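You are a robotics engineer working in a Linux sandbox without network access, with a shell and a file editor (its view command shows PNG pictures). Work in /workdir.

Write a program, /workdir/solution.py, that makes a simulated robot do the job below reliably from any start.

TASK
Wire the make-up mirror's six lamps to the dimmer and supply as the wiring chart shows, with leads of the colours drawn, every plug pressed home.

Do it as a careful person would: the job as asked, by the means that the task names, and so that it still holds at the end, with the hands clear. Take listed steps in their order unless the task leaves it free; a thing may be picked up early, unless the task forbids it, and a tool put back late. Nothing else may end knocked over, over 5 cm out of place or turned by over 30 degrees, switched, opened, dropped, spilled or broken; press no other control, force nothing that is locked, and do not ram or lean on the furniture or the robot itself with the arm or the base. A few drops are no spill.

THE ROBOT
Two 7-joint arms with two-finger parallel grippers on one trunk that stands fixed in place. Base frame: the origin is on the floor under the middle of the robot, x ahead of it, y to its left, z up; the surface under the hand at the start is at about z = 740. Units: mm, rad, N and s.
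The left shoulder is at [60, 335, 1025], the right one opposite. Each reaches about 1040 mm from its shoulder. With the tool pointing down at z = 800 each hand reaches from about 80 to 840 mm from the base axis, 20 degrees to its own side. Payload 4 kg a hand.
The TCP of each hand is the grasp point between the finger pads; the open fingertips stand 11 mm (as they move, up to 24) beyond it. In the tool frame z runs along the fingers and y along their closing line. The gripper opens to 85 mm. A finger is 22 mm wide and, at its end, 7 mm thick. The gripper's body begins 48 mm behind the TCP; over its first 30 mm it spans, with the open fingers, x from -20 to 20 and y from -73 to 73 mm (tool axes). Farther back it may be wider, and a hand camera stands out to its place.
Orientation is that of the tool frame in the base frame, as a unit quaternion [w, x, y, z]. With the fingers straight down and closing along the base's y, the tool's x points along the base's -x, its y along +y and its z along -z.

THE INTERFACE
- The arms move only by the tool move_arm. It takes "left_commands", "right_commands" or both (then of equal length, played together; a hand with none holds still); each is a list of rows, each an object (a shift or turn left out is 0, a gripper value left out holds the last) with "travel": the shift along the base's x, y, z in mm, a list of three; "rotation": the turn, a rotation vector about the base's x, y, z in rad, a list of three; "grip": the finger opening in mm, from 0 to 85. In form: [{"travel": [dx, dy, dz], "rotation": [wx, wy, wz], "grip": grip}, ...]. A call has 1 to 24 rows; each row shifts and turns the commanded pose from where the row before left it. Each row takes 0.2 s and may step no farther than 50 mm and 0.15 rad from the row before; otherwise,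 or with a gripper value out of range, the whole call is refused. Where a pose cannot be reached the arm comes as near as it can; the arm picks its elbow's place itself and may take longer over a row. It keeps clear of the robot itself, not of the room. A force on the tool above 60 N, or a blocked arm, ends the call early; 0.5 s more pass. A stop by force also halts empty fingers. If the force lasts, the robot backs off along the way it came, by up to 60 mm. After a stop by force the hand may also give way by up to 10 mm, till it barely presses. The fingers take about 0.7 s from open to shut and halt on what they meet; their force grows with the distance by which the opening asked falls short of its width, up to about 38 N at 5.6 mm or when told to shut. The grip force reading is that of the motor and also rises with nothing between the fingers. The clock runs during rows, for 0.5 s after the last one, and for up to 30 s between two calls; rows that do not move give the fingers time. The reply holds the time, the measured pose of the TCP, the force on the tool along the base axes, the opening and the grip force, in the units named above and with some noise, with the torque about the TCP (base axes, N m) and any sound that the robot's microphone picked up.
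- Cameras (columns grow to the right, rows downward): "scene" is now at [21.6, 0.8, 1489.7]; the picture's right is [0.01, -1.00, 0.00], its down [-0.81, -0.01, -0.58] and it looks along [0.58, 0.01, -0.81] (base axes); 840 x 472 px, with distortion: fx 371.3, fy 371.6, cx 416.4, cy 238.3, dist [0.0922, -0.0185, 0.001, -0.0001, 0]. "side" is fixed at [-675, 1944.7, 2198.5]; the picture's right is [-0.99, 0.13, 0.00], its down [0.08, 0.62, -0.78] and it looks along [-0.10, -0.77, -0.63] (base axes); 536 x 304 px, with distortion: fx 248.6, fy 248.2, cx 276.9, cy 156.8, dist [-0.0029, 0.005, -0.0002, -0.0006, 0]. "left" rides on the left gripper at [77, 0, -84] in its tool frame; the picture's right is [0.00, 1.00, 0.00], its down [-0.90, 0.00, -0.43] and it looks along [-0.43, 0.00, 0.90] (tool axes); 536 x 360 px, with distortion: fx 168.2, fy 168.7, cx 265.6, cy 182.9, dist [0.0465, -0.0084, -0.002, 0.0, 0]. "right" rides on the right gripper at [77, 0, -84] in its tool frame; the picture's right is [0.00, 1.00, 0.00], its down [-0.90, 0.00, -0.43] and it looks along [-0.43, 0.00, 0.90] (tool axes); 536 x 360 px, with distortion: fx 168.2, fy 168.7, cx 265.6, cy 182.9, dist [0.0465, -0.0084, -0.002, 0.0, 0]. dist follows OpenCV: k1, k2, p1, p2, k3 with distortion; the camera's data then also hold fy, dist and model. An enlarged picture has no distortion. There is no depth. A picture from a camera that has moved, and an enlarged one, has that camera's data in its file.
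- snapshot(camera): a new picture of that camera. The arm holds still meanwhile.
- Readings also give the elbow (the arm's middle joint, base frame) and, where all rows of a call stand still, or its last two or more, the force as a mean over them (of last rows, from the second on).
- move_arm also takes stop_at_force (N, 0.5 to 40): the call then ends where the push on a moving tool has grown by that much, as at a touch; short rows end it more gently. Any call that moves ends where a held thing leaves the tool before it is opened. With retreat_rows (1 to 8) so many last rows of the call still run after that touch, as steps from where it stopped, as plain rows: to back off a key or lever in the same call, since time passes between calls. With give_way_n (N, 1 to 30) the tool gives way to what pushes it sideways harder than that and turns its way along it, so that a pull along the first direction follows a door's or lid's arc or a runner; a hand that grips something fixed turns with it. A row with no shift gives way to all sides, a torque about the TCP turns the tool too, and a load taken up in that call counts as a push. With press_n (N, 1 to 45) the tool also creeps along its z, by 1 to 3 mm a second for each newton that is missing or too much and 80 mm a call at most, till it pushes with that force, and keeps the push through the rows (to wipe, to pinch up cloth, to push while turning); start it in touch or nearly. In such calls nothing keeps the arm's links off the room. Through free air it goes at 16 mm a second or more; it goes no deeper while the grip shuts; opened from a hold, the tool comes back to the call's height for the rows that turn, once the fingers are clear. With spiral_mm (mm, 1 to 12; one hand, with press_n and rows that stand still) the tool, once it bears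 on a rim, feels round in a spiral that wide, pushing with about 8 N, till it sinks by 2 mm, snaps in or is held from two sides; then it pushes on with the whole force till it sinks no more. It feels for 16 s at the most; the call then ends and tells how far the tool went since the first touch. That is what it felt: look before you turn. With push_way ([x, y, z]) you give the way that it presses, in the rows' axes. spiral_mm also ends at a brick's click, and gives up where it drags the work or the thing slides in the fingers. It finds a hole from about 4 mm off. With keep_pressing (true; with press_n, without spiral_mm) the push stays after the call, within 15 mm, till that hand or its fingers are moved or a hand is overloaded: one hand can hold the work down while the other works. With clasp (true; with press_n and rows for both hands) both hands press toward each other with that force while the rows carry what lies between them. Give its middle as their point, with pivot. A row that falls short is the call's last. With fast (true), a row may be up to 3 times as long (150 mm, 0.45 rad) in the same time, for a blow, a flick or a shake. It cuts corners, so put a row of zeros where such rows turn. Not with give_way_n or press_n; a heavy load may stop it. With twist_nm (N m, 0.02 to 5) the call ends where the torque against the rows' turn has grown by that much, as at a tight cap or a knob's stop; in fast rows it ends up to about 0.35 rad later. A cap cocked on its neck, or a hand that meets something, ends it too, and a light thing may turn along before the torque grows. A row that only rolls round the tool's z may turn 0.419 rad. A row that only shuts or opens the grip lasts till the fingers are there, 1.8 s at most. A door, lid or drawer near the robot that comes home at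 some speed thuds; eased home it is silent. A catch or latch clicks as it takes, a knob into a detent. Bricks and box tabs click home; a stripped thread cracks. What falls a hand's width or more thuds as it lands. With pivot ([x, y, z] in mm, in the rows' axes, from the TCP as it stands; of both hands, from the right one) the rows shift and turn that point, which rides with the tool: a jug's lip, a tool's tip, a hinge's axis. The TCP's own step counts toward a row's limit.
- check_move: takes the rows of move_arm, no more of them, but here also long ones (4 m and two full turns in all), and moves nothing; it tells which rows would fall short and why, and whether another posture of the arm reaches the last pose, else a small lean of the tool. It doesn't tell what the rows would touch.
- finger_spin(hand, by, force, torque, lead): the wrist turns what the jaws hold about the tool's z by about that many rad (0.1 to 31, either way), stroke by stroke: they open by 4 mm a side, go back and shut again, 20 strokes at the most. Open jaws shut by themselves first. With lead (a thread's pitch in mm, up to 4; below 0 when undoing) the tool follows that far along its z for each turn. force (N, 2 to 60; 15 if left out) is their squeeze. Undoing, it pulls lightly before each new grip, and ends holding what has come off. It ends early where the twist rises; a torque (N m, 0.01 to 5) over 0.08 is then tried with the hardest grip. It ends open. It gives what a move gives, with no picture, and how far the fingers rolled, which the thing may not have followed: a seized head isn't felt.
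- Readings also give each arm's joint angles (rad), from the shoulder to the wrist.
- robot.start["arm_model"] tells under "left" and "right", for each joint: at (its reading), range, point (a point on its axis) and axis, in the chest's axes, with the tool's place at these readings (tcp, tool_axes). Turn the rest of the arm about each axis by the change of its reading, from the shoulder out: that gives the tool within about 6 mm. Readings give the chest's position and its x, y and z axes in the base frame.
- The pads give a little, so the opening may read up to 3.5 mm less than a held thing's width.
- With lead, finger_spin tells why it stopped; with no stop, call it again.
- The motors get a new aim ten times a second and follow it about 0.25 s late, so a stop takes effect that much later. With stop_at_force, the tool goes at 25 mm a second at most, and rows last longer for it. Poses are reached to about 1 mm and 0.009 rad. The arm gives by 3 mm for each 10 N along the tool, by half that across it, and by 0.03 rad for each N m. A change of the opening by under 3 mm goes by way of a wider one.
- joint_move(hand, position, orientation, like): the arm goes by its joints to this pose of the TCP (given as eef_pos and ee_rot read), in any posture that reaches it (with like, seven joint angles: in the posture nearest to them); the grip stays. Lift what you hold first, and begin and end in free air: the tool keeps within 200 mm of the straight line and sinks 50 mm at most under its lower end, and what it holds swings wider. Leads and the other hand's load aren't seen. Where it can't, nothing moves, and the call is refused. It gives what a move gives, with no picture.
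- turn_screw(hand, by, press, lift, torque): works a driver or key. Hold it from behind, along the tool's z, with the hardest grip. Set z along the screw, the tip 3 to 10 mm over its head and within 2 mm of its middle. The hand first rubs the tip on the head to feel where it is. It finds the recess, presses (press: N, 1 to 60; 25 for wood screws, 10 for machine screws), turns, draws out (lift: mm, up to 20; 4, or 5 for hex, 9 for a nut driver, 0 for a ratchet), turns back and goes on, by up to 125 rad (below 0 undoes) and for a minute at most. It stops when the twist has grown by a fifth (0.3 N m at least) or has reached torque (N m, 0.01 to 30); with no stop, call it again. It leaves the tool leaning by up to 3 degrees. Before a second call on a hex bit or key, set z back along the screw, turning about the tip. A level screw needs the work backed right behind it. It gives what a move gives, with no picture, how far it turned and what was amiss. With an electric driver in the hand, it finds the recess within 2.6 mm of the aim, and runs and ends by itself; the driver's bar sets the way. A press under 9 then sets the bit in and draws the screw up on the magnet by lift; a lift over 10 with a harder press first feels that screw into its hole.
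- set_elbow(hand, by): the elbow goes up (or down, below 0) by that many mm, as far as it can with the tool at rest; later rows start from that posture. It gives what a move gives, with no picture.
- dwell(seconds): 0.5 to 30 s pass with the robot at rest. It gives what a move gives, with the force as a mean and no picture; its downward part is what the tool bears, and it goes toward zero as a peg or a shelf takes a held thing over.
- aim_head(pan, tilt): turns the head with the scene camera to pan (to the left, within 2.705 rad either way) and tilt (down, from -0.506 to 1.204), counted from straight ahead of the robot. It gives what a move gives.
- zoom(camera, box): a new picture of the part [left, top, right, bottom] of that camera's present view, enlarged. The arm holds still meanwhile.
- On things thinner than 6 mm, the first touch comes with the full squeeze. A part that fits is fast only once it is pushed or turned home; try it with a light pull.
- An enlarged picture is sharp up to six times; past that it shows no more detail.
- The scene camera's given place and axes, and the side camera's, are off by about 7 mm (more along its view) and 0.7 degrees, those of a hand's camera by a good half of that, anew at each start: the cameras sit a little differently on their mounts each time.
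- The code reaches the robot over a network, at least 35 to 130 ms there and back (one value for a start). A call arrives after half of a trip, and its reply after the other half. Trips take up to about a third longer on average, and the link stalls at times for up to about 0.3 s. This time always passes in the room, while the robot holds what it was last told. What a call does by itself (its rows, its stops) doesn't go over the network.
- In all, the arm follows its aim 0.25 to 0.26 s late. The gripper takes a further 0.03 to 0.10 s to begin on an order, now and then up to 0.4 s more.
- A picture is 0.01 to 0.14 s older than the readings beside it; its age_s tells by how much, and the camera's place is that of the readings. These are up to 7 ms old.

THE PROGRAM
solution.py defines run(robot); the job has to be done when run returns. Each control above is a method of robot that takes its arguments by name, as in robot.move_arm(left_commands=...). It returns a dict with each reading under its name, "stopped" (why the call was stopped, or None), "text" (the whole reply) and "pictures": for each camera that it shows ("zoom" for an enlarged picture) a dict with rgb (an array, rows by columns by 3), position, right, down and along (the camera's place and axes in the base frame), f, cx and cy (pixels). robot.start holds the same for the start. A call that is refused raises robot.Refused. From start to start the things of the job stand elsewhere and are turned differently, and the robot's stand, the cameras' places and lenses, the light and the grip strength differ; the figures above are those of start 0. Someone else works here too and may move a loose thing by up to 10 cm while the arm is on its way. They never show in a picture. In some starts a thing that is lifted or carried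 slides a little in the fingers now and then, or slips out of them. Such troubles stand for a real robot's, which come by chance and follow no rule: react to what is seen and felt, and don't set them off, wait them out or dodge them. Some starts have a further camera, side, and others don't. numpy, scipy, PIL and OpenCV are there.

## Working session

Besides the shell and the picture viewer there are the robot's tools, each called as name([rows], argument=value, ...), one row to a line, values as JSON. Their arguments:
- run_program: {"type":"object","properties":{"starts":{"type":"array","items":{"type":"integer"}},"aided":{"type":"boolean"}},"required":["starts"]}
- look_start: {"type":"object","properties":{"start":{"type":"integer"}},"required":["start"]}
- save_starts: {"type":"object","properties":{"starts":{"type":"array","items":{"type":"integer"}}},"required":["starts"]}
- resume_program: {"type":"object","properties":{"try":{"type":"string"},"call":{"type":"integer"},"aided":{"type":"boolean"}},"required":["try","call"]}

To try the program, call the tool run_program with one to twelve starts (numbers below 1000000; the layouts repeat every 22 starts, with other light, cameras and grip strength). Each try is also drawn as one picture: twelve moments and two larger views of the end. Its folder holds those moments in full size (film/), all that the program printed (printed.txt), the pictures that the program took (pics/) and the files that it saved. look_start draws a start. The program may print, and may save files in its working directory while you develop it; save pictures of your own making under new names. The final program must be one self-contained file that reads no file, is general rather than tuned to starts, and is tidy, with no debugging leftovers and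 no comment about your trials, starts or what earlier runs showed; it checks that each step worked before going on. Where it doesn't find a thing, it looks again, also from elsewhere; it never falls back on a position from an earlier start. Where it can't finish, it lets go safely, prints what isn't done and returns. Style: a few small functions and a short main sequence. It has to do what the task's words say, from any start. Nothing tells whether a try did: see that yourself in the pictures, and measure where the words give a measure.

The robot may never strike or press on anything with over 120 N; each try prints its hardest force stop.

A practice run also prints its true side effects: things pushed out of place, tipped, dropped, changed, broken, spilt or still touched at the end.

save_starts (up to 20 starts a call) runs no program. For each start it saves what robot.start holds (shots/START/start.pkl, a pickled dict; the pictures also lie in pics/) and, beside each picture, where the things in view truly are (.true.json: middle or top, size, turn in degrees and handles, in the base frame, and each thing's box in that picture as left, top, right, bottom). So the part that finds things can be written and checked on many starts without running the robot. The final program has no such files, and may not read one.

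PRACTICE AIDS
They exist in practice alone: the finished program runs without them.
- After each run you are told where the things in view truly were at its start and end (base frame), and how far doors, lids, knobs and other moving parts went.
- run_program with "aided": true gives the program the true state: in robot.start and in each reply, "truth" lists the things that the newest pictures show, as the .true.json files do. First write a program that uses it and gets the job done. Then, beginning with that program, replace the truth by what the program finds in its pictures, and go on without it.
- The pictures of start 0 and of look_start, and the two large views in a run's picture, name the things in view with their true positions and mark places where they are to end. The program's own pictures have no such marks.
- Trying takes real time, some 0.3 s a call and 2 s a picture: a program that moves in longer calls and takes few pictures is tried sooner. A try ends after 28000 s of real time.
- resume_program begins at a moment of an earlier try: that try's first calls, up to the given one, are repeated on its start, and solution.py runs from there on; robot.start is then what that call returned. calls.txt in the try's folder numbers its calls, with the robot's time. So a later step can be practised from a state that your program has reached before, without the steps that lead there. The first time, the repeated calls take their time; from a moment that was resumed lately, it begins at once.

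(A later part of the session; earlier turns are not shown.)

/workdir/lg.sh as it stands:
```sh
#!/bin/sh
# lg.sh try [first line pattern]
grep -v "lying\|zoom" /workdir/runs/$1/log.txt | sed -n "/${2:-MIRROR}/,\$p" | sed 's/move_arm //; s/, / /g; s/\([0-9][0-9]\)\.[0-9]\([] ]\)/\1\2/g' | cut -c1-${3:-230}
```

```bash
cd /workdir && cat src/c_rig.py src/d_mirror.py
```

```text
# ------------------------------------------------------------------ moving

class Pose(namedtuple("Pose", "at facing lean", defaults=[np.zeros(3)])):
    """A hand's TCP, the bearing of its camera, and the way and angle by which it leans from upright."""

    @property
    def axes(self):
        x = heading(self.facing)
        return turn(np.cross(UP, self.lean)) @ np.c_[x, np.cross(x, UP), -UP]

    def shifted(self, by):
        return self._replace(at=self.at + by)

    def to_tool(self, plug):
        return Plug((plug.tip - self.at) @ self.axes, plug.axis @ self.axes)

    def to_base(self, plug):
        return Plug(self.at + self.axes @ plug.tip, self.axes @ plug.axis)

    def arm(self, hand):
        """The line from the shoulder to the wrist."""
        return self.at - WRIST * self.axes[:, 2] - SHOULDER * (1, SIDE[hand], 1)


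def pose_of(at, axes):
    back = -axes[:, 2]
    lean = heading(bearing(back)) * np.arccos(min(back[2], 1))
    return Pose(at, bearing(turn(np.cross(lean, UP)) @ axes[:, 0]), lean)


class Rig:
    """The robot with its newest readings."""

    def __init__(self, robot):
        self.robot, self.state = robot, dict(robot.start)
        self.mounts = {camera: np.zeros(6) for camera in CAMERAS}
        self.held = {}
        self.first_poses = {hand: self.pose(hand) for hand in SIDE}
        self.call("aim_head", pan=0, tilt=0.95)
        self.first_pictures = {**robot.start["pictures"], **robot.snapshot(camera="scene")["pictures"]}

    def call(self, control, **arguments):
        reply = getattr(self.robot, control)(**arguments)
        self.state.update(reply)
        self.held = {hand: hold for hand, hold in self.held.items() if self.state[hand + "_grip_width"] > 1.5}
        return reply

    def pose(self, hand):
        """The hand's pose, its bearing counted on from the arm's as the last joint has turned."""
        axes = Rotation.from_quat(np.roll(self.state[hand + "_ee_rot"], -1)).as_matrix()
        pose = pose_of(np.array(self.state[hand + "_eef_pos"]), axes)
        turned = bearing(pose.arm(hand)) - SIDE[hand] * self.state[hand + "_joint angles"][6]
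        return pose._replace(facing=nearest_angle(pose.facing, turned))

    def play(self, rows, **options):
        """Play each hand's rows, in as many calls as that takes."""
        for first in range(0, max(map(len, rows.values())), 24):
            reply = self.call("move_arm", **{f"{hand}_commands": rows[hand][first:first + 24] for hand in rows}, **options)
            if reply["stopped"]:
                break
        return reply

    def rows_to(self, hand, goal, count):
        start = self.pose(hand)
        poses = [Pose(*(a + (b - a) * t for a, b in zip(start, goal))) for t in np.linspace(0, 1, count + 1)]
        return [{"travel": (b.at - a.at).tolist(), "rotation": Rotation.from_matrix(b.axes @ a.axes.T).as_rotvec().tolist()}
                for a, b in zip(poses, poses[1:])]

    def move(self, goals, step=40, rest=0, **options):
        """Move one hand or both in a straight line, turning the way round that the wrist allows."""
        goals = {hand: goal._replace(facing=nearest_angle(goal.facing, bearing(goal.arm(hand))))
                 for hand, goal in goals.items()}
        count = 1
        for hand, goal in goals.items():
            shift, roll, tilt = (np.linalg.norm(b - a) for a, b in zip(self.pose(hand), goal))
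            count = max(count, int(shift / step) + 1, int(np.hypot(roll, tilt) / 0.14) + 1)
        reply = self.play({hand: self.rows_to(hand, goal, count) + [STILL] * rest for hand, goal in goals.items()}, **options)
        if reply["stopped"] and not options:
            raise Setback(reply["stopped"])
        return reply

    def settle(self, hand, goal, within=0.8):
        """Move to a pose and take up what error is left."""
        for _ in range(3):
            self.move({hand: goal}, step=15, rest=2)
            if np.linalg.norm(self.pose(hand).at - goal.at) < within:
                break

    def grip(self, hand, opening):
        self.play({hand: [{"grip": opening}]})

    def clasp(self, hand, plug, ready):
        """Shut the fingers on a plug, which they centre between them."""
        plug = self.pose(hand).to_tool(plug)
        self.grip(hand, 0)
        if abs(self.state[hand + "_grip_width"] - 2 * BODY_R) > 1.5:
            raise Setback("the fingers didn't shut on the plug")
        self.held[hand] = Hold(plug_about(middle(plug) * (1, 0, 1), unit(plug.axis * (1, 0, 1))), ready)

    def expect_held(self, hand):
        if hand not in self.held:
            raise Setback(f"the plug slipped out of the {hand} hand")

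    def release(self, hand, opening):
        self.held.pop(hand, None)
        self.grip(hand, opening)

    def park(self):
        """Bring both hands to the sides, out of the head's view, with the elbows up."""
        goals = {hand: Pose(np.array(at), 0.0) for hand, at in PARK.items()}
        self.move(goals)
        for hand, goal in goals.items():
            if abs(self.state[hand + "_joint angles"][2]) > 0.3:
                try:
                    self.call("joint_move", hand=hand, position=goal.at.tolist(), orientation=[0, 1, 0, 0], like=ELBOW_UP)
                except self.robot.Refused:
                    self.call("set_elbow", hand=hand, by=200)

    def look(self, camera, point, half):
        """An enlarged view that reaches at least so far from a point on every side."""
        lens, seen = self.first_pictures[camera], point
        if camera in SIDE:
            now, first = self.pose(camera), self.first_poses[camera]
            seen = first.at + first.axes @ ((point - now.at) @ now.axes)
        local = np.array([lens[key] for key in ("right", "down", "along")]) @ (seen - lens["position"])
        slope = local[:2] / local[2]
        size = np.array(lens["rgb"].shape[1::-1])
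        extent = size * np.clip(half * lens["f"] / local[2] / size[1], 0.04, 0.5)
        pixel = lens["f"] * slope * (1 + lens.get("dist", [0])[0] * (slope @ slope)) + (lens["cx"], lens["cy"])
        pixel = np.clip(pixel, extent, size - extent)
        reply = self.robot.zoom(camera=camera, box=np.rint(np.r_[pixel - extent, pixel + extent]).astype(int).tolist())
        return View(reply["pictures"]["zoom"], self.mounts[camera])


# ------------------------------------------------------ finding the mirror

class Mirror(namedtuple("Mirror", "centre yaw")):
    def to_base(self, points):
        return self.centre + np.asarray(points) @ turn(self.yaw * UP).T

    def clear_of(self, points):
        """Which points lie beside the mirror, the dimmer and the supply."""
        x, y, _ = np.moveaxis((points - self.centre) @ turn(self.yaw * UP), -1, 0)
        return (abs(x) > 140) | (abs(y) > 180) & (abs(y - 255) > 30)

    def sockets(self, names=SOCKETS):
        return self.to_base([(*SOCKETS[name], 0) for name in names])


def find_bulbs(view, step=3.0):
    """The mirror's rough place, from the six bright balls of its lamps; None if they don't show."""
    plan = grid(np.array([620, 0, BENCH_Z + SOCKET_HEIGHT + BULBS[0, 2]]), (420, 600), step)
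    spots = np.minimum(blobs(view.sample(plan).min(2), 9 / step), 0.45) * view.shows(plan)
    best = (0.25, None)
    for yaw in np.radians(np.arange(-40, 41)):
        offsets = np.rint(BULBS @ turn(yaw * UP).T / step).astype(int)
        scores = np.mean([np.roll(spots, -offset[:2], (0, 1)) for offset in offsets], axis=0)
        if scores.max() > best[0]:
            best = (scores.max(), Mirror(plan[peak(scores)] - BULBS[0, 2] * UP, yaw))
    return best[1]


def hole_scores(view, centre, radius, step=0.2):
    """Points round a centre, and how much each looks like an empty socket: a dark hole in a bright ring."""
    r = np.linalg.norm(grid(0, 6, step), axis=2).astype(np.float32)
    pattern = np.clip((r - 2.8) / 0.5, 0, 1) + 0.5 * np.exp(-((r - 3.6) / 0.4) ** 2)
    grey = view.sample(grid(centre, radius + 6, step), blur=0.4).mean(2)
    scores = cv2.matchTemplate(grey, pattern, cv2.TM_CCOEFF_NORMED, mask=np.float32((r > 1.5) & (r < 5.6)))
    return grid(centre, radius, step), np.where(abs(scores) <= 1, scores, 0)


def sight_sockets(view, mirror, radius):
    """The numbers and the pixels of the sockets that show, all shifted alike from where they are expected."""
    sockets = mirror.sockets()
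    numbers = np.flatnonzero(view.shows(sockets, 10) & (unit(view.origin - sockets)[:, 2] > 0.45))
    maps = [hole_scores(view, sockets[number], radius) for number in numbers]
    sightings = []
    if maps:
        shift = peak(sum(maximum_filter(scores, 25) ** 3 for _, scores in maps))
        for number, (points, scores) in zip(numbers, maps):
            scores = scores * (np.linalg.norm(points - points[shift], axis=2) < 7)
            if scores.max() > 0.75:
                sightings.append((number, view.project(points[peak(scores)])))
    return [np.array(column) for column in zip(*sightings)] if len(sightings) >= 3 else None


def adjust(rig, mirror, sightings):
    """Solve for the mirror's place and the cameras' mounts together; gives the mirror and the typical miss."""
    def misses(values):
        sockets, mounts = Mirror(values[:3], values[3]).sockets(), dict(zip(CAMERAS, values[4:].reshape(3, 6)))
        parts = [mount * np.repeat((0.015, 6), 3) for mount in mounts.values()]
        for camera, picture, numbers, pixels in sightings:
            view = View(picture, mounts[camera])
            parts.append(((view.project(sockets[numbers]) - pixels).T / view.scale(sockets[numbers])).ravel())
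        return np.concatenate(parts)

    start = np.r_[mirror.centre, mirror.yaw, np.ravel([rig.mounts[camera] for camera in CAMERAS])]
    fit = least_squares(misses, start, loss="soft_l1", f_scale=0.5, x_scale="jac")
    rig.mounts = dict(zip(CAMERAS, fit.x[4:].reshape(3, 6)))
    return Mirror(fit.x[:3], fit.x[3]), np.median(abs(fit.fun))


def measure_mirror(rig):
    """Find the mirror with the head, then sight its sockets from several sides with each hand."""
    rig.park()
    mirror = find_bulbs(rig.look("scene", np.array([620, 0, BENCH_Z]), 330))
    if mirror is None:
        raise Setback("the mirror doesn't show")
    sightings = []

    def sight(camera, spot, half, radius):
        view = rig.look(camera, mirror.to_base(spot), half)
        found = sight_sockets(view, mirror, radius)
        if found:
            sightings.append((camera, view.picture, *found))

    for y in (-60, 150):
        sight("scene", (0, y, 0), 125, 36)
    mirror, _ = adjust(rig, mirror, sightings)
    for hand, side in SIDE.items():
        for number, (facing, toward, lean) in enumerate(SIGHTING_POSES):
            pose = Pose(0, side * facing, lean * heading(side * toward))
            spot = np.array([-40, 30 * side, 0])
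            eye = mirror.to_base(spot) + 240 * unit(UP - pose.axes @ CAMERA_ALONG)
            rig.move({hand: pose.shifted(eye - pose.axes @ CAMERA_AT)}, rest=4)
            sight(hand, spot, 170, 12 if number else 36)
            mirror, miss = adjust(rig, mirror, sightings)
        rig.park()
    if miss > 0.8 or any(sum(s[0] == hand for s in sightings) < 3 for hand in SIDE):
        raise Setback("the sockets don't show clearly")
    return mirror
```

```bash
cd /workdir && cat src/e_plugs.py src/f_job.py
```

```text
# ------------------------------------------------------- finding the plugs

def colour_of(view, plug):
    red, green, blue = view.sample(plug.tip + np.linspace(BARREL + 3, BODY - 3, 9)[None, :, None] * plug.axis)[0].mean(0)
    return "red" if red - green > 0.45 else "blue" if blue - red > 0.4 else "white"


def lying_plug(view, centre, angles, radius):
    """The plug that lies near a point with its axis at one of these angles, or None."""
    for radius, step in ((radius, 0.6), (1.5, 0.3)):
        score, plug = match_plug(view, [plug_about(centre, heading(angle)) for angle in angles], radius, step)
        centre, angles = view.onto(middle(plug), centre), bearing(plug.axis) + np.linspace(-0.1, 0.1, 9)
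    plug = plug_about(centre, plug.axis)
    log("   lying", middle(plug), score, colour_of(view, plug))  # DEV
    return plug if score > 0.55 else None


def survey(view, mirror, centre):
    """The plugs that lie on the bench round a point: each with its colour and how much else lies close beside it."""
    plan = grid(centre, (220, 340), 1.0)
    tones = view.sample(plan)
    odd = tones - cv2.medianBlur(np.uint8((tones - 2.9) * 90), 61) / 90 - 2.9
    odd = np.linalg.norm(odd - np.minimum(odd.mean(2, keepdims=True), 0), axis=2) * view.shows(plan, 15)
    spots = blobs(np.minimum(odd, 0.6), 4.5) * mirror.clear_of(plan)
    rows, columns = np.nonzero((spots == maximum_filter(spots, 13)) & (spots > 0.04))
    found = []
    for k in np.argsort(-spots[rows, columns])[:40]:
        plug = lying_plug(view, plan[rows[k], columns[k]], np.radians(np.arange(0, 360, 8)), 12)
        if plug and all(np.linalg.norm(middle(plug) - middle(other[0])) > 8 for other in found):
            along, aside = abs((plan - middle(plug)) @ np.array([plug.axis, np.cross(UP, plug.axis)]).T).transpose(2, 0, 1)
            found.append((plug, colour_of(view, plug), np.mean(odd[(along < 16) & (aside > 8) & (aside < 26)] > 0.2)))
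    return found


def hanging_plug(views, near):
    """The plug that hangs about a point, as the head and a hand's camera see it."""
    def tilted(ring, axis, most, step):
        return [plug_about(ring, axis, BODY) for axis in unit(grid(axis, most, step)).reshape(-1, 3)]

    def ring_of(match):
        return match[1].tip + BODY * match[1].axis

    ring = ring_of(match_plug(views[0], tilted(near, UP, (0.15, 0.45), 0.15), 65))
    spots = [views[0].onto(ring, near + rise * UP) for rise in range(-40, 61, 10)]
    match = max((match_plug(views[1], tilted(spot, UP, (0.36, 0.36), 0.12), 6) for spot in spots), key=lambda match: match[0])
    ring, axis = ring_of(match), match[1].axis
    for most, radius, step in ((0.7, 8, 0.5), (0.2, 3, 0.3), (0.06, 1.5, 0.2)):
        # Each view tells a line of sight to the ring, and a plane through it in which the axis lies.
        scores, normals, rows, wanted = [], [], [], []
        for view in views:
            across = unit(np.cross(axis, ring - view.origin))
            guesses = [plug_about(ring, unit(axis + by * across), BODY) for by in np.linspace(-most, most, 21)]
            match = match_plug(view, guesses, radius, step)
            sight = unit(ring_of(match) - view.origin)
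            scores.append(match[0])
            normals.append(np.cross(match[1].axis, sight))
            rows.append(np.eye(3) - np.outer(sight, sight))
            wanted.append(rows[-1] @ view.origin)
        ring, axis = np.linalg.solve(sum(rows), sum(wanted)), unit(np.cross(*normals))
        axis *= np.sign(axis[2])
    plug = plug_about(ring, axis, BODY)
    log("   hanging", middle(plug) - near, plug.axis, *scores, "gap", 2 * np.linalg.norm(rows[0] @ ring - wanted[0])); keep("hang", views, plug, near)  # DEV
    if min(scores) < 0.4:
        raise Setback("the hanging plug doesn't show")
    return plug


# ---------------------------------------------------------------- the steps

def obstacles(mirror, wired):
    """Balls that stand for the bulbs, the chart and the leads plugged in: rows of x, y, z, radius and hardness."""
    chart = grid(np.array([225, 0, 105]), (290, 150), 15, np.array([[0, 1, 0], [0.33, 0, 0.94]])).reshape(-1, 3)
    parts = [(mirror.to_base(BULBS), 18, 1), (mirror.to_base(chart), 10, 1)]
    for lead in wired:
        one, two = ends = mirror.sockets((lead.left, lead.right)) + (SLEEVE - BARREL) * UP
        height = np.sqrt(LENGTH[lead.colour] ** 2 - 1.3 * np.sum((one - two) ** 2)) / 2
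        arch = [one + (two - one) * (1 - np.cos(a)) / 2 + height * np.sin(a) * UP for a in np.linspace(0, np.pi, 25)]
        parts += [(ends, 10, 1), (arch, 15, 0.15)]
    return np.array([(*point, radius, hardness) for points, radius, hardness in parts for point in points])


def awkwardness(hand, pose, balls):
    """How near a pose comes to an obstacle, to the end of the arm's reach or to the end of the wrist's turn."""
    local = (balls[:, None, :3] - pose.at) @ pose.axes
    gaps = np.linalg.norm(local - np.clip(local, HAND[:, 0], HAND[:, 1]), axis=2) - balls[:, 3:4]
    crowding = (np.maximum(6 - gaps, 0) * balls[:, 4:]).max(0).sum()
    arm = pose.arm(hand)
    roll = abs(nearest_angle(pose.facing - bearing(arm), 0))
    return crowding + max(np.linalg.norm(arm) - REACH, 0) + 60 * max(roll - 2.6, 0)


def within_reach(hand, pose):
    arm = pose.arm(hand)
    excess = np.hypot(*arm[:2]) - np.sqrt(REACH ** 2 - arm[2] ** 2)
    return pose.shifted(-max(excess, 0) * heading(bearing(arm)))


def lifting_pose(hand, plug, flip, lean):
    """The fingertips on the bench on both sides of a lying plug, the hand leaning toward its shoulder."""
    pose = Pose(middle(plug), bearing(flip * plug.axis))
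    pose = pose._replace(lean=-lean * heading(bearing(pose.arm(hand))))
    lowest = abs(pose.axes[2]) @ (FINGER_HALF, 17, 0)
    return pose.shifted(-pose.axes[:, 2] * (FINGERTIP + lowest + 1 - BODY_R))


def choose_plug(rig, mirror, colour, balls):
    """The lying plug of a colour that is easiest to take, and how to take it."""
    options = []
    for spot in SURVEY_SPOTS:
        centre = mirror.to_base((*spot, BODY_R - SOCKET_HEIGHT))
        for plug, its_colour, clutter in survey(rig.look("scene", centre, 190), mirror, centre):
            for hand, flip, lean in product(SIDE, (1, -1), np.radians((0, 4, 8, 12, 16, 22))):
                pose = lifting_pose(hand, plug, flip, lean)
                cost = awkwardness(hand, pose, balls) + 40 * lean + 100 * clutter + np.linalg.norm(pose.arm(hand)) / 100 - flip
                options += [(cost, hand, plug, flip, lean)] * (its_colour == colour)
    if not options:
        raise Setback(f"no {colour} plug shows")
    log("   choose", *min(options, key=lambda option: option[0]))  # DEV
    return min(options, key=lambda option: option[0])[1:]


def pick_up(rig, mirror, colour, balls):
    """Lift a lead off the bench by one plug and bring it before the mirror."""
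    rig.park()
    hand, plug, flip, lean = choose_plug(rig, mirror, colour, balls)
    pose = lifting_pose(hand, plug, flip, lean)
    rig.grip(hand, 50)
    rig.move({hand: within_reach(hand, pose.shifted(200 * UP))})
    rig.move({hand: pose.shifted(-60 * pose.axes[:, 2])}, rest=4)
    view = rig.look(hand, middle(plug), 50)
    plug = lying_plug(view, middle(plug), bearing(plug.axis) + np.arange(-0.4, 0.41, 0.1), 12)
    if plug is None or colour_of(view, plug) != colour:
        raise Setback("the plug isn't where it lay")
    pose = lifting_pose(hand, plug, flip, lean)
    rig.grip(hand, 22)
    rig.settle(hand, pose.shifted(-14 * pose.axes[:, 2]), within=1.5)
    rig.move({hand: pose}, step=5, stop_at_force=8)
    rig.clasp(hand, plug, ready=False)
    above = within_reach(hand, pose.shifted((LENGTH[colour] + 80) * UP))
    rig.move({hand: above}, step=25)
    rig.move({hand: Pose(np.r_[handover(mirror)[0], above.at[1:]], above.facing)})


def handover(mirror):
    """Where a plug hangs to be taken: over the bare bench, straight before the robot."""
    return np.array([mirror.centre[0] - 250, 0, mirror.centre[2] + 85])


def holding_pose(hand, plug, facing, lean):
    """The pose in which a hand holds a plug for plugging it in, leaning to its camera's side."""
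    out = unit(np.cross(np.cross(plug.axis, heading(facing)), plug.axis))
    x, z = np.cos(lean) * out - np.sin(lean) * plug.axis, -np.sin(lean) * out - np.cos(lean) * plug.axis
    corner = plug.tip + CORNER[0] * plug.axis + CORNER[1] * out
    return pose_of(corner - FINGER_HALF * x - FINGERTIP * z, np.c_[x, np.cross(z, x), z])


def offering_pose(rig, hand, mirror, colour):
    """The pose in which the free end of a hand's lead hangs at the handover, on the other hand's side."""
    plug = rig.held[hand].plug
    aside = 60 + 12 * plug.axis[2]
    drop = LENGTH[colour] - 7 + 40 * plug.axis[2] + middle(plug)[2]
    return Pose(handover(mirror) + (0, aside * SIDE[hand], drop), -SIDE[hand] * np.sign(plug.axis[0]) * np.pi / 2)


def take_hanging(rig, hand, mirror, colour, lean):
    """Take the plug that hangs from the other hand."""
    other, spot, out = OTHER[hand], handover(mirror), heading(OUTWARD[hand])
    pose = holding_pose(hand, plug_about(spot, UP), OUTWARD[hand], lean)
    rig.grip(hand, 70)
    rig.move({other: offering_pose(rig, other, mirror, colour), hand: pose.shifted(120 * out + 30 * UP)})
    rig.move({hand: pose.shifted(55 * out)}, rest=5)
    rig.expect_held(other)
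    plug = hanging_plug([rig.look(camera, spot, 85) for camera in ("scene", hand)], spot)
    between = plug_about(middle(plug), unit((plug.axis @ out) * out + plug.axis * UP))
    rig.settle(hand, holding_pose(hand, between, OUTWARD[hand], lean))
    rig.clasp(hand, plug, ready=True)


def let_hang(rig, hand, mirror, colour):
    """Draw the lead out straight between the hands, as it keeps its bends, and let one hand's plug go."""
    other, out = OTHER[hand], np.array([0, SIDE[hand], 0])
    high = offering_pose(rig, other, mirror, colour).shifted((50 - LENGTH[colour] / 2) * out)
    far = high.to_base(rig.held[other].plug)
    pose = Pose(np.zeros(3), rig.pose(hand).facing, 0.5 * out)
    own = pose.to_base(rig.held[hand].plug)
    pose = pose.shifted(far.tip + SLEEVE * far.axis - own.tip - (SLEEVE + LENGTH[colour] - SLACK) * own.axis)
    rig.move({other: high.shifted(25 * out - 50 * UP), hand: pose.shifted(110 * UP - 10 * out)}, step=20)
    rig.move({other: high, hand: pose.shifted(15 * own.axis)}, step=20)
    rig.move({hand: pose}, step=4, stop_at_force=3)
    rig.expect_held(other)
    rig.release(hand, 70)
    rig.move({hand: pose.shifted(40 * out + 20 * UP)})


def plan_socket(hand, socket, balls):
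    """The bearing and the lean with which a hand gets at a socket best."""
    def cost(option):
        pose = holding_pose(hand, Plug(socket - BARREL * UP, UP), *option)
        return awkwardness(hand, pose, balls) + 4 * abs(option[0] - SIDE[hand] * np.pi / 2) + 4 * option[1]

    return min(product(SIDE[hand] * np.radians(np.arange(60, 151, 5)), np.radians((33, 37, 41, 45, 50))), key=cost)


def upright_at(rig, hand, tip, facing):
    """The pose that stands the held plug upright with its tip at a point."""
    plug = rig.held[hand].plug
    pose = Pose(np.zeros(3), facing, np.arcsin(-plug.axis[0]) * heading(facing))
    return pose.shifted(tip - pose.to_base(plug).tip)


def press_home(rig, hand, socket, facing):
    """Feel the plug into its socket and press till it snaps."""
    rig.settle(hand, upright_at(rig, hand, socket + 3 * UP, facing))
    rig.expect_held(hand)
    reply = rig.play({hand: [STILL] * 4}, press_n=18, spiral_mm=5, push_way=[0, 0, -1])
    depth = socket[2] - rig.pose(hand).to_base(rig.held[hand].plug).tip[2]
    log("   pressed", rig.pose(hand).to_base(rig.held[hand].plug).tip - socket, "snap" in reply["text"])  # DEV
    if "snap" not in reply["text"]:
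        raise Setback("the plug didn't snap in")


def plug_in(rig, mirror, sockets, plans):
    """Carry both plugs over their sockets, press them home and let go."""
    def over(rise, places):
        return {hand: upright_at(rig, hand, places[hand] + rise * UP, plans[hand][0]) for hand in SIDE}

    rig.move(over(15, {hand: handover(mirror) + (0, 50 * side, 0) for hand, side in SIDE.items()}), step=20)
    rig.move(over(65, {hand: sockets[hand] + (0, 12 * side, 0) for hand, side in SIDE.items()}))
    rig.move(over(30, {hand: sockets[hand] + (0, 6 * side, 0) for hand, side in SIDE.items()}), step=20)
    for hand in SIDE:
        _p = rig.pose(hand).to_base(rig.held[hand].plug); keep("held", [rig.look(hand, middle(_p), 35)], _p, tuple(rig.pose(hand)), true_error(rig, hand))  # DEV
        press_home(rig, hand, sockets[hand], plans[hand][0])
    rig.look("scene", sockets["left"] + 40 * UP, 110)  # DEV
    for hand in SIDE:
        rig.release(hand, 24)
    rig.move({hand: rig.pose(hand).shifted(-45 * rig.pose(hand).axes[:, 2]) for hand in SIDE}, step=15)
    rig.move({hand: within_reach(hand, rig.pose(hand).shifted(-130 * rig.pose(hand).axes[:, 2])) for hand in SIDE})


def back_off(rig, mirror):
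    """After a setback: open the hands that hold no plug, and draw both up and back to the handover."""
    for hand in SIDE:
        if hand not in rig.held and rig.state[hand + "_grip_width"] < 20:
            rig.grip(hand, 24)
    low = {hand: rig.pose(hand) for hand in SIDE if rig.pose(hand).at[2] < handover(mirror)[2] + 20}
    if low:
        rig.move({hand: pose.shifted(20 * UP) for hand, pose in low.items()}, step=5)
        rig.move({hand: within_reach(hand, pose.shifted(90 * UP)) for hand, pose in low.items()})
    if rig.held:
        rig.move({hand: Pose(handover(mirror) + (0, side * (55 if hand in rig.held else 130), 90), OUTWARD[hand],
                             0.55 * heading(OUTWARD[hand])) for hand, side in SIDE.items()})


def wire(rig, mirror, lead, wired):
    """Get a lead's plugs into the two hands, ready for plugging in, and plug them in."""
    balls = obstacles(mirror, wired)
    sockets = dict(zip(SIDE, mirror.sockets((lead.left, lead.right))))
    plans = {hand: plan_socket(hand, sockets[hand], balls) for hand in SIDE}
    log("LEAD", lead, {h: np.degrees(p) for h, p in plans.items()})  # DEV
    for _ in range(12):
        empty = [hand for hand in SIDE if hand not in rig.held]
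        unready = [hand for hand in rig.held if not rig.held[hand].ready]
        try:
            if not rig.held:
                pick_up(rig, mirror, lead.colour, balls)
            elif empty:
                take_hanging(rig, empty[0], mirror, lead.colour, plans[empty[0]][1])
            elif unready:
                let_hang(rig, unready[0], mirror, lead.colour)
            else:
                plug_in(rig, mirror, sockets, plans)
                return True
        except Setback as setback:
            log("SETBACK", setback)  # DEV
            back_off(rig, mirror)
    return False
```

```bash
cd /workdir && cat dev/wrap.py dev/x2.py dev/x3.py dev/ed.py dev/v.py dev/kv.py dev/t7.py
```

```text
# ---- development only
import builtins, pickle, time, traceback
np.set_printoptions(precision=2, suppress=True, linewidth=200)
_LOG = open("log.txt", "w")
def log(*a):
    _LOG.write(" ".join(("%.2f" % x if isinstance(x, (float, np.floating)) else str(x)) for x in a) + "\n"); _LOG.flush()
_KEPT = [0]
def keep(name, views, *rest):
    _KEPT[0] += 1
    pickle.dump(([(v.picture, v.origin, v.axes) for v in views], [tuple(r) if isinstance(r, tuple) else r for r in rest]), open(f"{name}{_KEPT[0]:03d}.pkl", "wb"))
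class Spy:
    def __init__(s, robot):
        s._r, s.Refused, s.n, s.truth = robot, robot.Refused, 0, None
        s.start = dict(robot.start)
        if "arm_model" not in s.start or len(s.start.get("pictures", {})) < 3:
            s.start.update(s.dwell(seconds=0.5))
            s.start["pictures"] = {c: s.snapshot(camera=c)["pictures"][c] for c in CAMERAS}
    def __getattr__(s, name):
        def call(**kw):
            s.n += 1
            try:
                r = getattr(s._r, name)(**kw)
            except s._r.Refused as e:
                log("  #", s.n, name, "REFUSED", e); raise
            s.truth = r.get("truth", s.truth)
            if name in ("zoom", "snapshot"):
                log("  #", s.n, name, kw); return r
            hands = [h for h in SIDE if h + "_commands" in kw or kw.get("hand") == h]
            extra = [l for l in r["text"].split("\n") if not l.startswith(("left_", "right_", "time", "chest", "head")) and "allow" not in l]
            opts = {k: v for k, v in kw.items() if k in ("stop_at_force", "press_n")}
            if "time" in r:
                log("  #", s.n, name, "t", r["time"], *[f"{h[0].upper()} {r[h+'_eef_pos']} F{r[h+'_contact_force']} w{r[h+'_grip_width']} q{np.round(r[h+'_joint angles'],1).tolist()} ey{r[h+'_elbow'][1]:.0f}" for h in hands], opts or "", extra or "")
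            else:
                log("  #", s.n, name, extra)
            return r
        return call
def trace(name, show):
    owner, _, attr = name.rpartition(".")
    f = getattr(globals()[owner], attr) if owner else globals()[attr]
    def g(*a, **k):
        try:
            r = f(*a, **k)
        except Setback as e:
            log(name, "SETBACK", e); raise
        log(name, *show(r, *a)); return r
    setattr(globals()[owner], attr, g) if owner else globals().__setitem__(attr, g)
def resumed(robot, calib):
    rig = Rig(Spy(robot)); m, rig.mounts = pickle.loads(calib)
    return rig, Mirror(*m)

def true_error(rig, hand):
    pose = rig.pose(hand); p = pose.to_base(rig.held[hand].plug); c = p.tip + 21 * p.axis
    T = [t for t in rig.robot.truth or [] if "plug" in t["name"] and np.linalg.norm(np.array(t["centre"]) - c) < 25]
    if T:
        tilt = np.degrees(np.arccos(abs(p.axis[2])))
        return np.r_[(np.array(T[0]["centre"]) - c) @ pose.axes, min(T[0].get("tilt", 0), 180 - T[0].get("tilt", 0)) - tilt]
_call, _ERR = Rig.call, {}
def _spy_call(rig, control, **kw):
    r = _call(rig, control, **kw)
    for hand in SIDE:
        if hand not in rig.held: _ERR.pop(hand, None); continue
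        e = true_error(rig, hand)
        if e is not None and (hand not in _ERR or np.linalg.norm((e - _ERR[hand]) * (1, 1, 1, .4)) > 1.9):
            log("   INHAND" if hand not in _ERR else "   SLID", hand, e.round(1), "t", r["time"]); _ERR[hand] = e
    return r
Rig.call = _spy_call
_WATCH = []
def _near(rig, c, r=30):
    return [t["centre"] + [t.get("tilt")] for t in rig.robot.truth or [] if "plug" in t["name"] and np.linalg.norm(np.array(t["centre"]) - c) < r]
_hanging, _call2, _clasp, _survey = hanging_plug, Rig.call, Rig.clasp, survey
def hanging_plug(views, near):
    p = _hanging(views, near); _WATCH[:] = [p.tip + 21 * p.axis]; _WATCH.extend(_near(RIG, _WATCH[0])); return p
def _watch_call(rig, control, **kw):
    global RIG
    RIG = rig
    r = _call2(rig, control, **kw)
    if _WATCH: _WATCH.extend(_near(rig, _WATCH[0]))
    return r
def _watch_clasp(rig, *a, **k):
    try: _clasp(rig, *a, **k)
    finally:
        if len(_WATCH) > 1: log("   watch", *[(np.array(w[:3]) - _WATCH[0]).round(1) for w in _WATCH[1:]])
        _WATCH.clear()
def survey(view, mirror, centre):
    r = _survey(view, mirror, centre)
    keep("surv", [view], mirror, centre, RIG.robot.truth); return r
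Rig.call, Rig.clasp = _watch_call, _watch_clasp
def run(robot):
    rig = Rig(Spy(robot))
    mirror = measure_mirror(rig)
    pickle.dump((tuple(mirror), rig.mounts), open("cal.pkl", "wb"))
    log("MIRROR", mirror.centre, mirror.yaw*100, *[(v*np.repeat((1,100),3)) for v in rig.mounts.values()])
    for i in range(7):
        try:
            if not wire(rig, mirror, CHART[i], CHART[:i]): break
        except Exception:
            log(traceback.format_exc()); print("crash"); return
    rig.park()
    keep("end", [rig.look("scene", mirror.to_base((0,40,30)), 170)], mirror)
CAL = b"\x80\x04\x95\xc8\x01\x00\x00\x00\x00\x00\x00\x8c\x16numpy._core.multiarray\x94\x8c\x0c_reconstruct\x94\x93\x94\x8c\x05numpy\x94\x8c\x07ndarray\x94\x93\x94K\x00\x85\x94C\x01b\x94\x87\x94R\x94(K\x01K\x03\x85\x94h\x03\x8c\x05dtype\x94\x93\x94\x8c\x02f8\x94\x89\x88\x87\x94R\x94(K\x03\x8c\x01<\x94NNNJ\xff\xff\xff\xffJ\xff\xff\xff\xffK\x00t\x94b\x89C\x18O\xa6!\xae0\xb9\x82@\xfe\xe3\xf4\x90\xbe\xaaS\xc0E|\xcfR\xf8/\x88@\x94t\x94bh\x00\x8c\x06scalar\x94\x93\x94h\x0fC\x08\xbe\xc9\x1aH\xc2\xf3W?\x94\x86\x94R\x94\x86\x94}\x94(\x8c\x05scene\x94h\x02h\x05K\x00\x85\x94h\x07\x87\x94R\x94(K\x01K\x06\x85\x94h\x0f\x89C0\x18>\xcb8\xbfc\x0f@<\xb9=%\xa9\xc3\x1e\xc0\xd2;K]\r\xd0\x14\xc0\x96\xa8\x03O\xbe\xddj\xbf16\x95\xaf4'\x90?e\x0c\xcf\xa7%\xd2t\xbf\x94t\x94b\x8c\x04left\x94h\x02h\x05K\x00\x85\x94h\x07\x87\x94R\x94(K\x01K\x06\x85\x94h\x0f\x89C0N875\xf1F\x04\xc0M,#\x8e\x87\xbe\n@\x11\xdc\xea\x04S\x1b\xdc\xbfG\xc73\x90\xc1\x9bf\xbf\x14D\x94\\\x99\xaaF\xbf\x88\xd0\x12\x00\xe4:Q\xbf\x94t\x94b\x8c\x05right\x94h\x02h\x05K\x00\x85\x94h\x07\x87\x94R\x94(K\x01K\x06\x85\x94h\x0f\x89C0\x89\xbc\xbb\xf5!\xac\x02@\xfdi\x81\xb7\x94q\x05@\xc6K\x1a\xea\x13Q\xfe?6\x1c\xd8\xe8\x18\xbfb\xbfi\xcd\xc70\xb5\xb6l?'4\x18\t\xecN}?\x94t\x94bu\x86\x94."
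def run(robot):
    rig, mirror = resumed(robot, CAL)
    spot = handover(mirror)
    p = plug_about(spot, UP)
    rig.held = {"left": Hold(plug_about(np.array([0,0,19.5]), np.array([1.,0,0])), False), "right": Hold(holding_pose("right", p, -1.25, np.radians(25)).to_tool(p), True)}
    def pic(): keep("side", [rig.look("scene", spot + 110*UP, 130)], p)
    pic()
    high = offering_pose(rig, "right", mirror, "white"); out = np.array([0,1.,0])
    rig.move({"right": high.shifted(-50*out), "left": Pose(high.at + 80*out - 10*UP, -np.pi/2, 0.4*out)}, step=20, rest=3); pic()
    way = np.cos(.4)*out - np.sin(.4)*UP
    rig.move({"left": rig.pose("left").shifted(50*way)}, step=10); pic()
    rig.move({"left": rig.pose("left").shifted(60*way)}, step=2.6, stop_at_force=2.5); pic()
    log("dist", np.linalg.norm(np.subtract(*[(lambda q: q.tip + SLEEVE*q.axis)(rig.pose(h).to_base(rig.held[h].plug)) for h in SIDE])))
    rig.move({"left": rig.pose("left").shifted(-8*way)}, step=10)
    rig.release("left", 70)
    rig.move({"right": high, "left": rig.pose("left").shifted(60*out)}, rest=8); pic()
    pose = holding_pose("left", p, OUTWARD["left"], .44)
    rig.move({"left": pose.shifted(120 * heading(1.25))})
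    rig.look("left", high.at, 90)
    rig.move({"right": high._replace(facing=-0.3)}, rest=8); pic()
    rig.move({"left": Pose(high.at + [30,90,-20], 1.25, 1.1*heading(1.25))}, rest=4)
    keep("grip", [rig.look("left", high.at + 40*UP, 90)], p, tuple(rig.pose("right")))
def sub(f,a,b,n=1):
    f='/workdir/'+(f if '/' in f else 'src/'+f)
    s=open(f).read(); assert s.count(a)>=1 and (n==0 or s.count(a)==n),(f,a,s.count(a)); open(f,'w').write(s.replace(a,b))
def redef(f,name,new):
    import re
    f='/workdir/src/'+f; s=open(f).read()
    m=re.search(r'^( *)(def|class) '+name+r'\b.*?\n(?:(?:\1 +.*)?\n)*',s,re.M); assert m,name
    old=m.group(0).rstrip('\n'); open(f,'w').write(s.replace(old,new.strip('\n')))
import sys,json,glob,pickle,time,os; sys.path[:0]=['/workdir','/workdir/dev']
from mont import mont
for _f in sorted(glob.glob('/workdir/src/[a-y]_*.py')): exec(compile(open(_f).read(),_f,'exec'))
def log(*a): pass
def keep(*a): pass
def unkeep(f):
    vs,rest=pickle.load(open(f,'rb')); out=[]
    for p,o,a in vs:
        v=View(p,np.zeros(6)); v.origin,v.axes=o,a; out.append(v)
    return out,rest
def cal(d):
    m,c=pickle.load(open(f'/workdir/runs/{d}/cal.pkl','rb')); return Mirror(*m),c
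np.set_printoptions(precision=2,suppress=True,linewidth=170)
def load(f):
    f=f[:-4] if f.endswith('.png') else f
    p=json.load(open(f+'.json')); p={k:(np.array(v) if isinstance(v,list) else v) for k,v in p.items()}; p['rgb']=cv2.imread(f+'.png')[:,:,::-1].copy(); return p
def draw(view,plugs,half=32,size=360,at=None):
    c=middle(plugs[0]) if at is None else at; s=view.scale(c); k=size/(2*half*s); o=view.project(c)-half*s
    I=cv2.warpAffine(view.rgb[:,:,::-1],np.array([[k,0,-k*o[0]],[0,k,-k*o[1]]]),(size,size),flags=cv2.INTER_CUBIC)
    for plug,col in zip(plugs,[(0,255,0),(0,0,255),(255,0,0)]*20):
        for u in (view.project(outline(plug,view.origin)[0])-o)*k: cv2.circle(I,tuple(np.rint(u*8).astype(int)),8,col,-1,cv2.LINE_AA,3)
    return I
from v import *
ims=[];lab=[]
for f in sys.argv[1:]:
    vs,rest=unkeep(f); p=Plug(*rest[0])
    for v in vs: ims.append(draw(v,[p],40,380)); lab.append(f.split('start')[-1][:-4])
mont(ims,min(len(ims),6),'/workdir/v/b.png',380 if len(ims)<6 else 300,lab)
import v as V
from v import *
V.log=lambda *a: print(*[round(float(x),2) if isinstance(x,(float,np.floating)) else x for x in a])
ims=[];lab=[]
def kp(n,vs,p,*r):
    for v in vs: ims.append(draw(v,[p],30,380)); lab.append(f.split('start')[-1][:-4])
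V.keep=kp
for f in sys.argv[1:]:
    vs,rest=unkeep(f); t=time.time()
    try: hanging_plug(vs,rest[1] if len(rest)>1 else np.array([349.2,0,834]))
    except Setback as e: print(e)
print(time.time()-t)
mont(ims,min(len(ims),8),'/workdir/v/b.png',380 if len(ims)<6 else 230,lab)
```

```bash
cd /workdir && for s in 1 4; do echo "=== $s"; ./lg.sh 017_start$s "" 260 | grep -v "^  #.*[0-9} ] $" | grep -v "^  #.*[0-9]  $" | head -90; done
```

```text
=== 1
MIRROR [599.09 -31.13 774.06] -0.10 [ -3.26 -11.76   2.48  -0.87  -1.19   1.76] [ 2.7  -2.98 -4.6  -0.24 -0.25  0.21] [-0.61  3.85 -6.62 -0.14 -0.27  0.23]
LEAD Lead(colour='white' left='5 IN' right='4 OUT') {'left': array([90. 33.]) 'right': array([-90.  33.])}
   choose 2.50 right Plug(tip=array([ 376.73 -181.64  745.26]) axis=array([ 0.17 -0.98  0.  ])) 1 0.00
   INHAND right [-0.9 -0.1 -0.7 -1. ] t 79.50
   hanging [-9.73 -1.97 -2.28] [0.12 0.18 0.98] 0.79 0.72 gap 0.27
   watch [-1.3  2.1  0.7] [-3.3  3.1  0.7] [-3.3  3.1  0.7] [-3.3  3.1  0.7] [ 0.7  2.1 -0.3]
   INHAND left [ 1.7  0.5 -1.7  1. ] t 97.40
   hanging [-3.1   5.5   6.96] [-0.06 -0.23  0.97] 0.65 0.70 gap 0.81
   watch [-1.   1.4  0.5] [-1.   1.4  0.5] [-1.   1.4  0.5] [-0.   1.4 -0.5]
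   INHAND right [-1.3  0.2  1.4  1.9] t 118.20
  # 76 t 128.60 L [698 -65 808] F[0.2 -0.5 1.0] w10 q[0.4 1.2 0.2 0.8 -0.8 1.1 -1.6] ey187 {'press_n': 18} ['the left tool went since the first touch: [0.0 0.3 -6.9]' 'heard: snap' 'stopped in row 4 (left hand): it sank and bears again or is held from two side
   pressed [-0.9  -0.62 -9.79] True
  # 80 t 135.20 R [698 -123 809] F[0.7 0.0 0.0] w11 q[0.1 1.1 0.2 1.0 -0.8 1.2 -1.2] ey-287 {'press_n': 18} ['the right tool went since the first touch: [-0.1 -0.5 -6.1]' 'heard: snap' 'stopped in row 4 (right hand): it sank and bears again or is held from two
   pressed [-0.67 -0.12 -8.59] True
LEAD Lead(colour='white' left='6 IN' right='5 OUT') {'left': array([90. 33.]) 'right': array([-105.   33.])}
   choose 3.08 left Plug(tip=array([460.12 340.57 745.26]) axis=array([ 0.2  -0.98  0.  ])) 1 0.00
   INHAND left [ 0.7 -0.2 -0.3  0.3] t 165.50
   hanging [ 75.85 -59.63 -12.94] [-0.17 -0.77  0.61] 0.16 0.36 gap 0.31
SETBACK the hanging plug doesn't show
   hanging [ 45.83 -35.91  40.54] [ 0.27 -0.65  0.71] 0.25 0.16 gap 0.96
SETBACK the hanging plug doesn't show
   hanging [ 74.99 -75.44  -9.68] [-0.13  0.85  0.51] 0.19 0.26 gap 1.70
SETBACK the hanging plug doesn't show
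   hanging [ 78.78 -70.64 -15 ] [-0.29  0.07  0.95] 0.36 0.29 gap 2.85
SETBACK the hanging plug doesn't show
   hanging [ 75.47 -57.27 -12.59] [-0.13 -0.86  0.49] 0.16 0.43 gap 0.95
SETBACK the hanging plug doesn't show
   hanging [ 70.77 -51.94 -10.24] [-0.08 -0.99  0.12] 0.17 0.10 gap 2.73
SETBACK the hanging plug doesn't show
   hanging [ 70.34 -52.61  -8.93] [ 0.07 -0.98  0.17] 0.27 0.10 gap 0.24
SETBACK the hanging plug doesn't show
   hanging [ 73.56 -53.71 -11 ] [-0.13 -0.96  0.25] 0.15 0.11 gap 1.11
SETBACK the hanging plug doesn't show
   SLID left [ 1.1  0.4 -1.1  5.7] t 271.60
   SLID left [ 1.1  0.2 -1.5 -5.4] t 277.30
   hanging [ 82.15 -73  -17.62] [-0.16  0.71  0.69] 0.02 0.12 gap 3.36
SETBACK the hanging plug doesn't show
   SLID left [ 1.2 -0.5 -1.3  5.7] t 285.00
   SLID left [ 1.2 -0.1 -0.8 -5.6] t 290.70
   hanging [ 70.48 -51.71 -10.23] [-0.05 -0.99  0.12] 0.16 0.11 gap 2.65
SETBACK the hanging plug doesn't show
   SLID left [ 0.7  0.2 -1.1  5.4] t 298.30
   SLID left [ 0.8 -0.3 -0.8 -4.9] t 304.00
   hanging [ 78.35 -68  -16.84] [-0.33 -0.06  0.94] 0.26 0.32 gap 0.81
SETBACK the hanging plug doesn't show
   SLID left [ 0.6  0.3 -1.5  5.2] t 311.60
   SLID left [ 1.1  0.1 -0.7 -5. ] t 314.70
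=== 4
MIRROR [ 646.67 -130.14  774 ] -0.15 [ 5.57 -2.38 -5.56 -0.79  0.23  1.07] [ 0.53  0.34  5.57 -0.21  0.28  0.69] [ 1.36  2.55 -0.56  0.27 -0.87  0.92]
LEAD Lead(colour='white' left='5 IN' right='4 OUT') {'left': array([110.  33.]) 'right': array([-90.  33.])}
   choose 2.81 right Plug(tip=array([ 434.18 -314.92  745 ]) axis=array([ 0.17 -0.98  0.  ])) 1 0.00
   INHAND right [ 0.8 -0.5  0.4  0.4] t 79.00
   hanging [-11.92   2.73   2.73] [0.14 0.16 0.98] 0.76 0.69 gap 0.10
   watch [ 1.3 -0.7 -0.8] [ 1.3 -0.7 -0.8] [ 1.3 -0.7 -0.8] [ 1.3 -0.7 -0.8] [-1.7  0.3 -0.8]
   INHAND left [ 1.   0.5  0.7 -2.3] t 96.30
   hanging [-5.21  6.03 12.09] [-0.1  -0.19  0.98] 0.70 0.66 gap 0.98
   watch [ 0.5 -0.1 -0.2] [-0.5  2.9 -3.2] [-0.5  2.9 -3.2] [-1.5  3.9 -3.2] [-2.5  4.9 -4.2]
   INHAND right [-1.  -0.2  5.9  1.9] t 118.80
   SLID left [0.  0.1 0.2 1.9] t 125.90
  # 77 t 131.20 L [746 -163 808] F[0.8 0.0 0.8] w10 q[0.6 1.3 0.3 0.6 -0.8 1.0 -2.1] ey126 {'press_n': 18} ['the left tool went since the first touch: [0.1 -0.3 -7.3]' 'heard: snap' 'stopped in row 4 (left hand): it sank and bears again or is held from two sid
   pressed [ 2.09 -0.38 -9.29] True
  # 82 t 140.00 R [747 -219 813] F[0.1 -0.7 0.4] w10 q[-0.1 1.2 0.2 0.7 -0.8 1.4 -1.2] ey-359 {'press_n': 18} ['the right tool went since the first touch: [0.0 -0.4 -8.7]' 'stopped in row 4 (right hand): it sank and bears again or is held from two sides; the c
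   SLID right [-0.3  0.3  2.8  9.2] t 140.00
   pressed [ 2.12  3.35 -4.46] False
SETBACK the plug didn't snap in
  # 84 t 142.80 L [743 -161 933] F[1.2 1.4 8.8] w6.7 q[0.6 1.1 0.3 0.5 -0.8 1.1 -2.2] ey135 R [747 -218 904] F[1.7 -0.1 0.1] w10 q[-0.1 1.1 0.2 0.6 -0.8 1.5 -1.3] ey-354  ['heard: pop']
   SLID left [-14   1.   12  19] t 142.80
   SLID left [-12  -0.   15  14] t 146.50
   SLID left [-12   0.7  14  18] t 152.10
  # 93 t 175.40 L [752 -163 801] F[-2.7 5.5 9.9] w7.0 q[0.5 1.3 0.3 0.5 -0.8 1.0 -2.1] ey122 {'press_n': 18} ['the left tool went since the first touch: [8.1 1.0 -2.0]']
   SLID left [-14  -3.4  14  25] t 175.40
   pressed [  8.84  -0.03 -16.36] False
SETBACK the plug didn't snap in
   SLID left [-13  -1.2  14  21] t 177.00
   SLID right [-0.5  0.1  4.2 12] t 182.00
  # 104 t 211.10 L [751 -164 802] F[-2.0 5.1 9.8] w7.3 q[0.5 1.3 0.3 0.5 -0.8 1.0 -2.1] ey126 {'press_n': 18} ['the left tool went since the first touch: [7.0 0.0 -1.3]']
   SLID left [-13  -2.9  14  24] t 211.10
   pressed [  7.6   -0.62 -16.26] False
SETBACK the plug didn't snap in
   SLID left [-13  -1.6  14  18] t 212.70
  # 114 t 245.90 L [752 -166 802] F[-0.4 5.6 8.4] w6.7 q[0.6 1.3 0.3 0.5 -0.8 0.9 -2.1] ey120 {'press_n': 18} ['the left tool went since the first touch: [7.1 -2.1 -1.6]']
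   pressed [  8.79  -2.67 -15.93] False
SETBACK the plug didn't snap in
   SLID left [-12   1.2  14  13] t 247.60
  # 123 t 268.50 L [745 -163 800] F[0.2 0.5 0.0] w0.0 q[0.5 1.3 0.3 0.5 -0.8 1.0 -2.1] ey125 {'press_n': 18} ['the left tool went since the first touch: [-0.9 1.4 -4.7]' 'stopped in row 4 (left hand): the held thing left the tool; the commanded pose is now the
Traceback (most recent call last):
  File "solution.py" line 805 in run
    if not wire(rig mirror CHART[i] CHART[:i]): break
           ~~~~^^^^^^^^^^^^^^^^^^^^^^^^^^^^^^^^^^
  File "solution.py" line 703 in wire
    plug_in(rig mirror sockets plans)
    ~~~~~~~^^^^^^^^^^^^^^^^^^^^^^^^^^^^^
  File "solution.py" line 664 in plug_in
    press_home(rig hand sockets[hand] plans[hand][0])
    ~~~~~~~~~~^^^^^^^^^^^^^^^^^^^^^^^^^^^^^^^^^^^^^^^^^^
  File "solution.py" line 648 in press_home
    depth = socket[2] - rig.pose(hand).to_base(rig.held[hand].plug).tip[2]
                                               ~~~~~~~~^^^^^^
KeyError: 'left'
```

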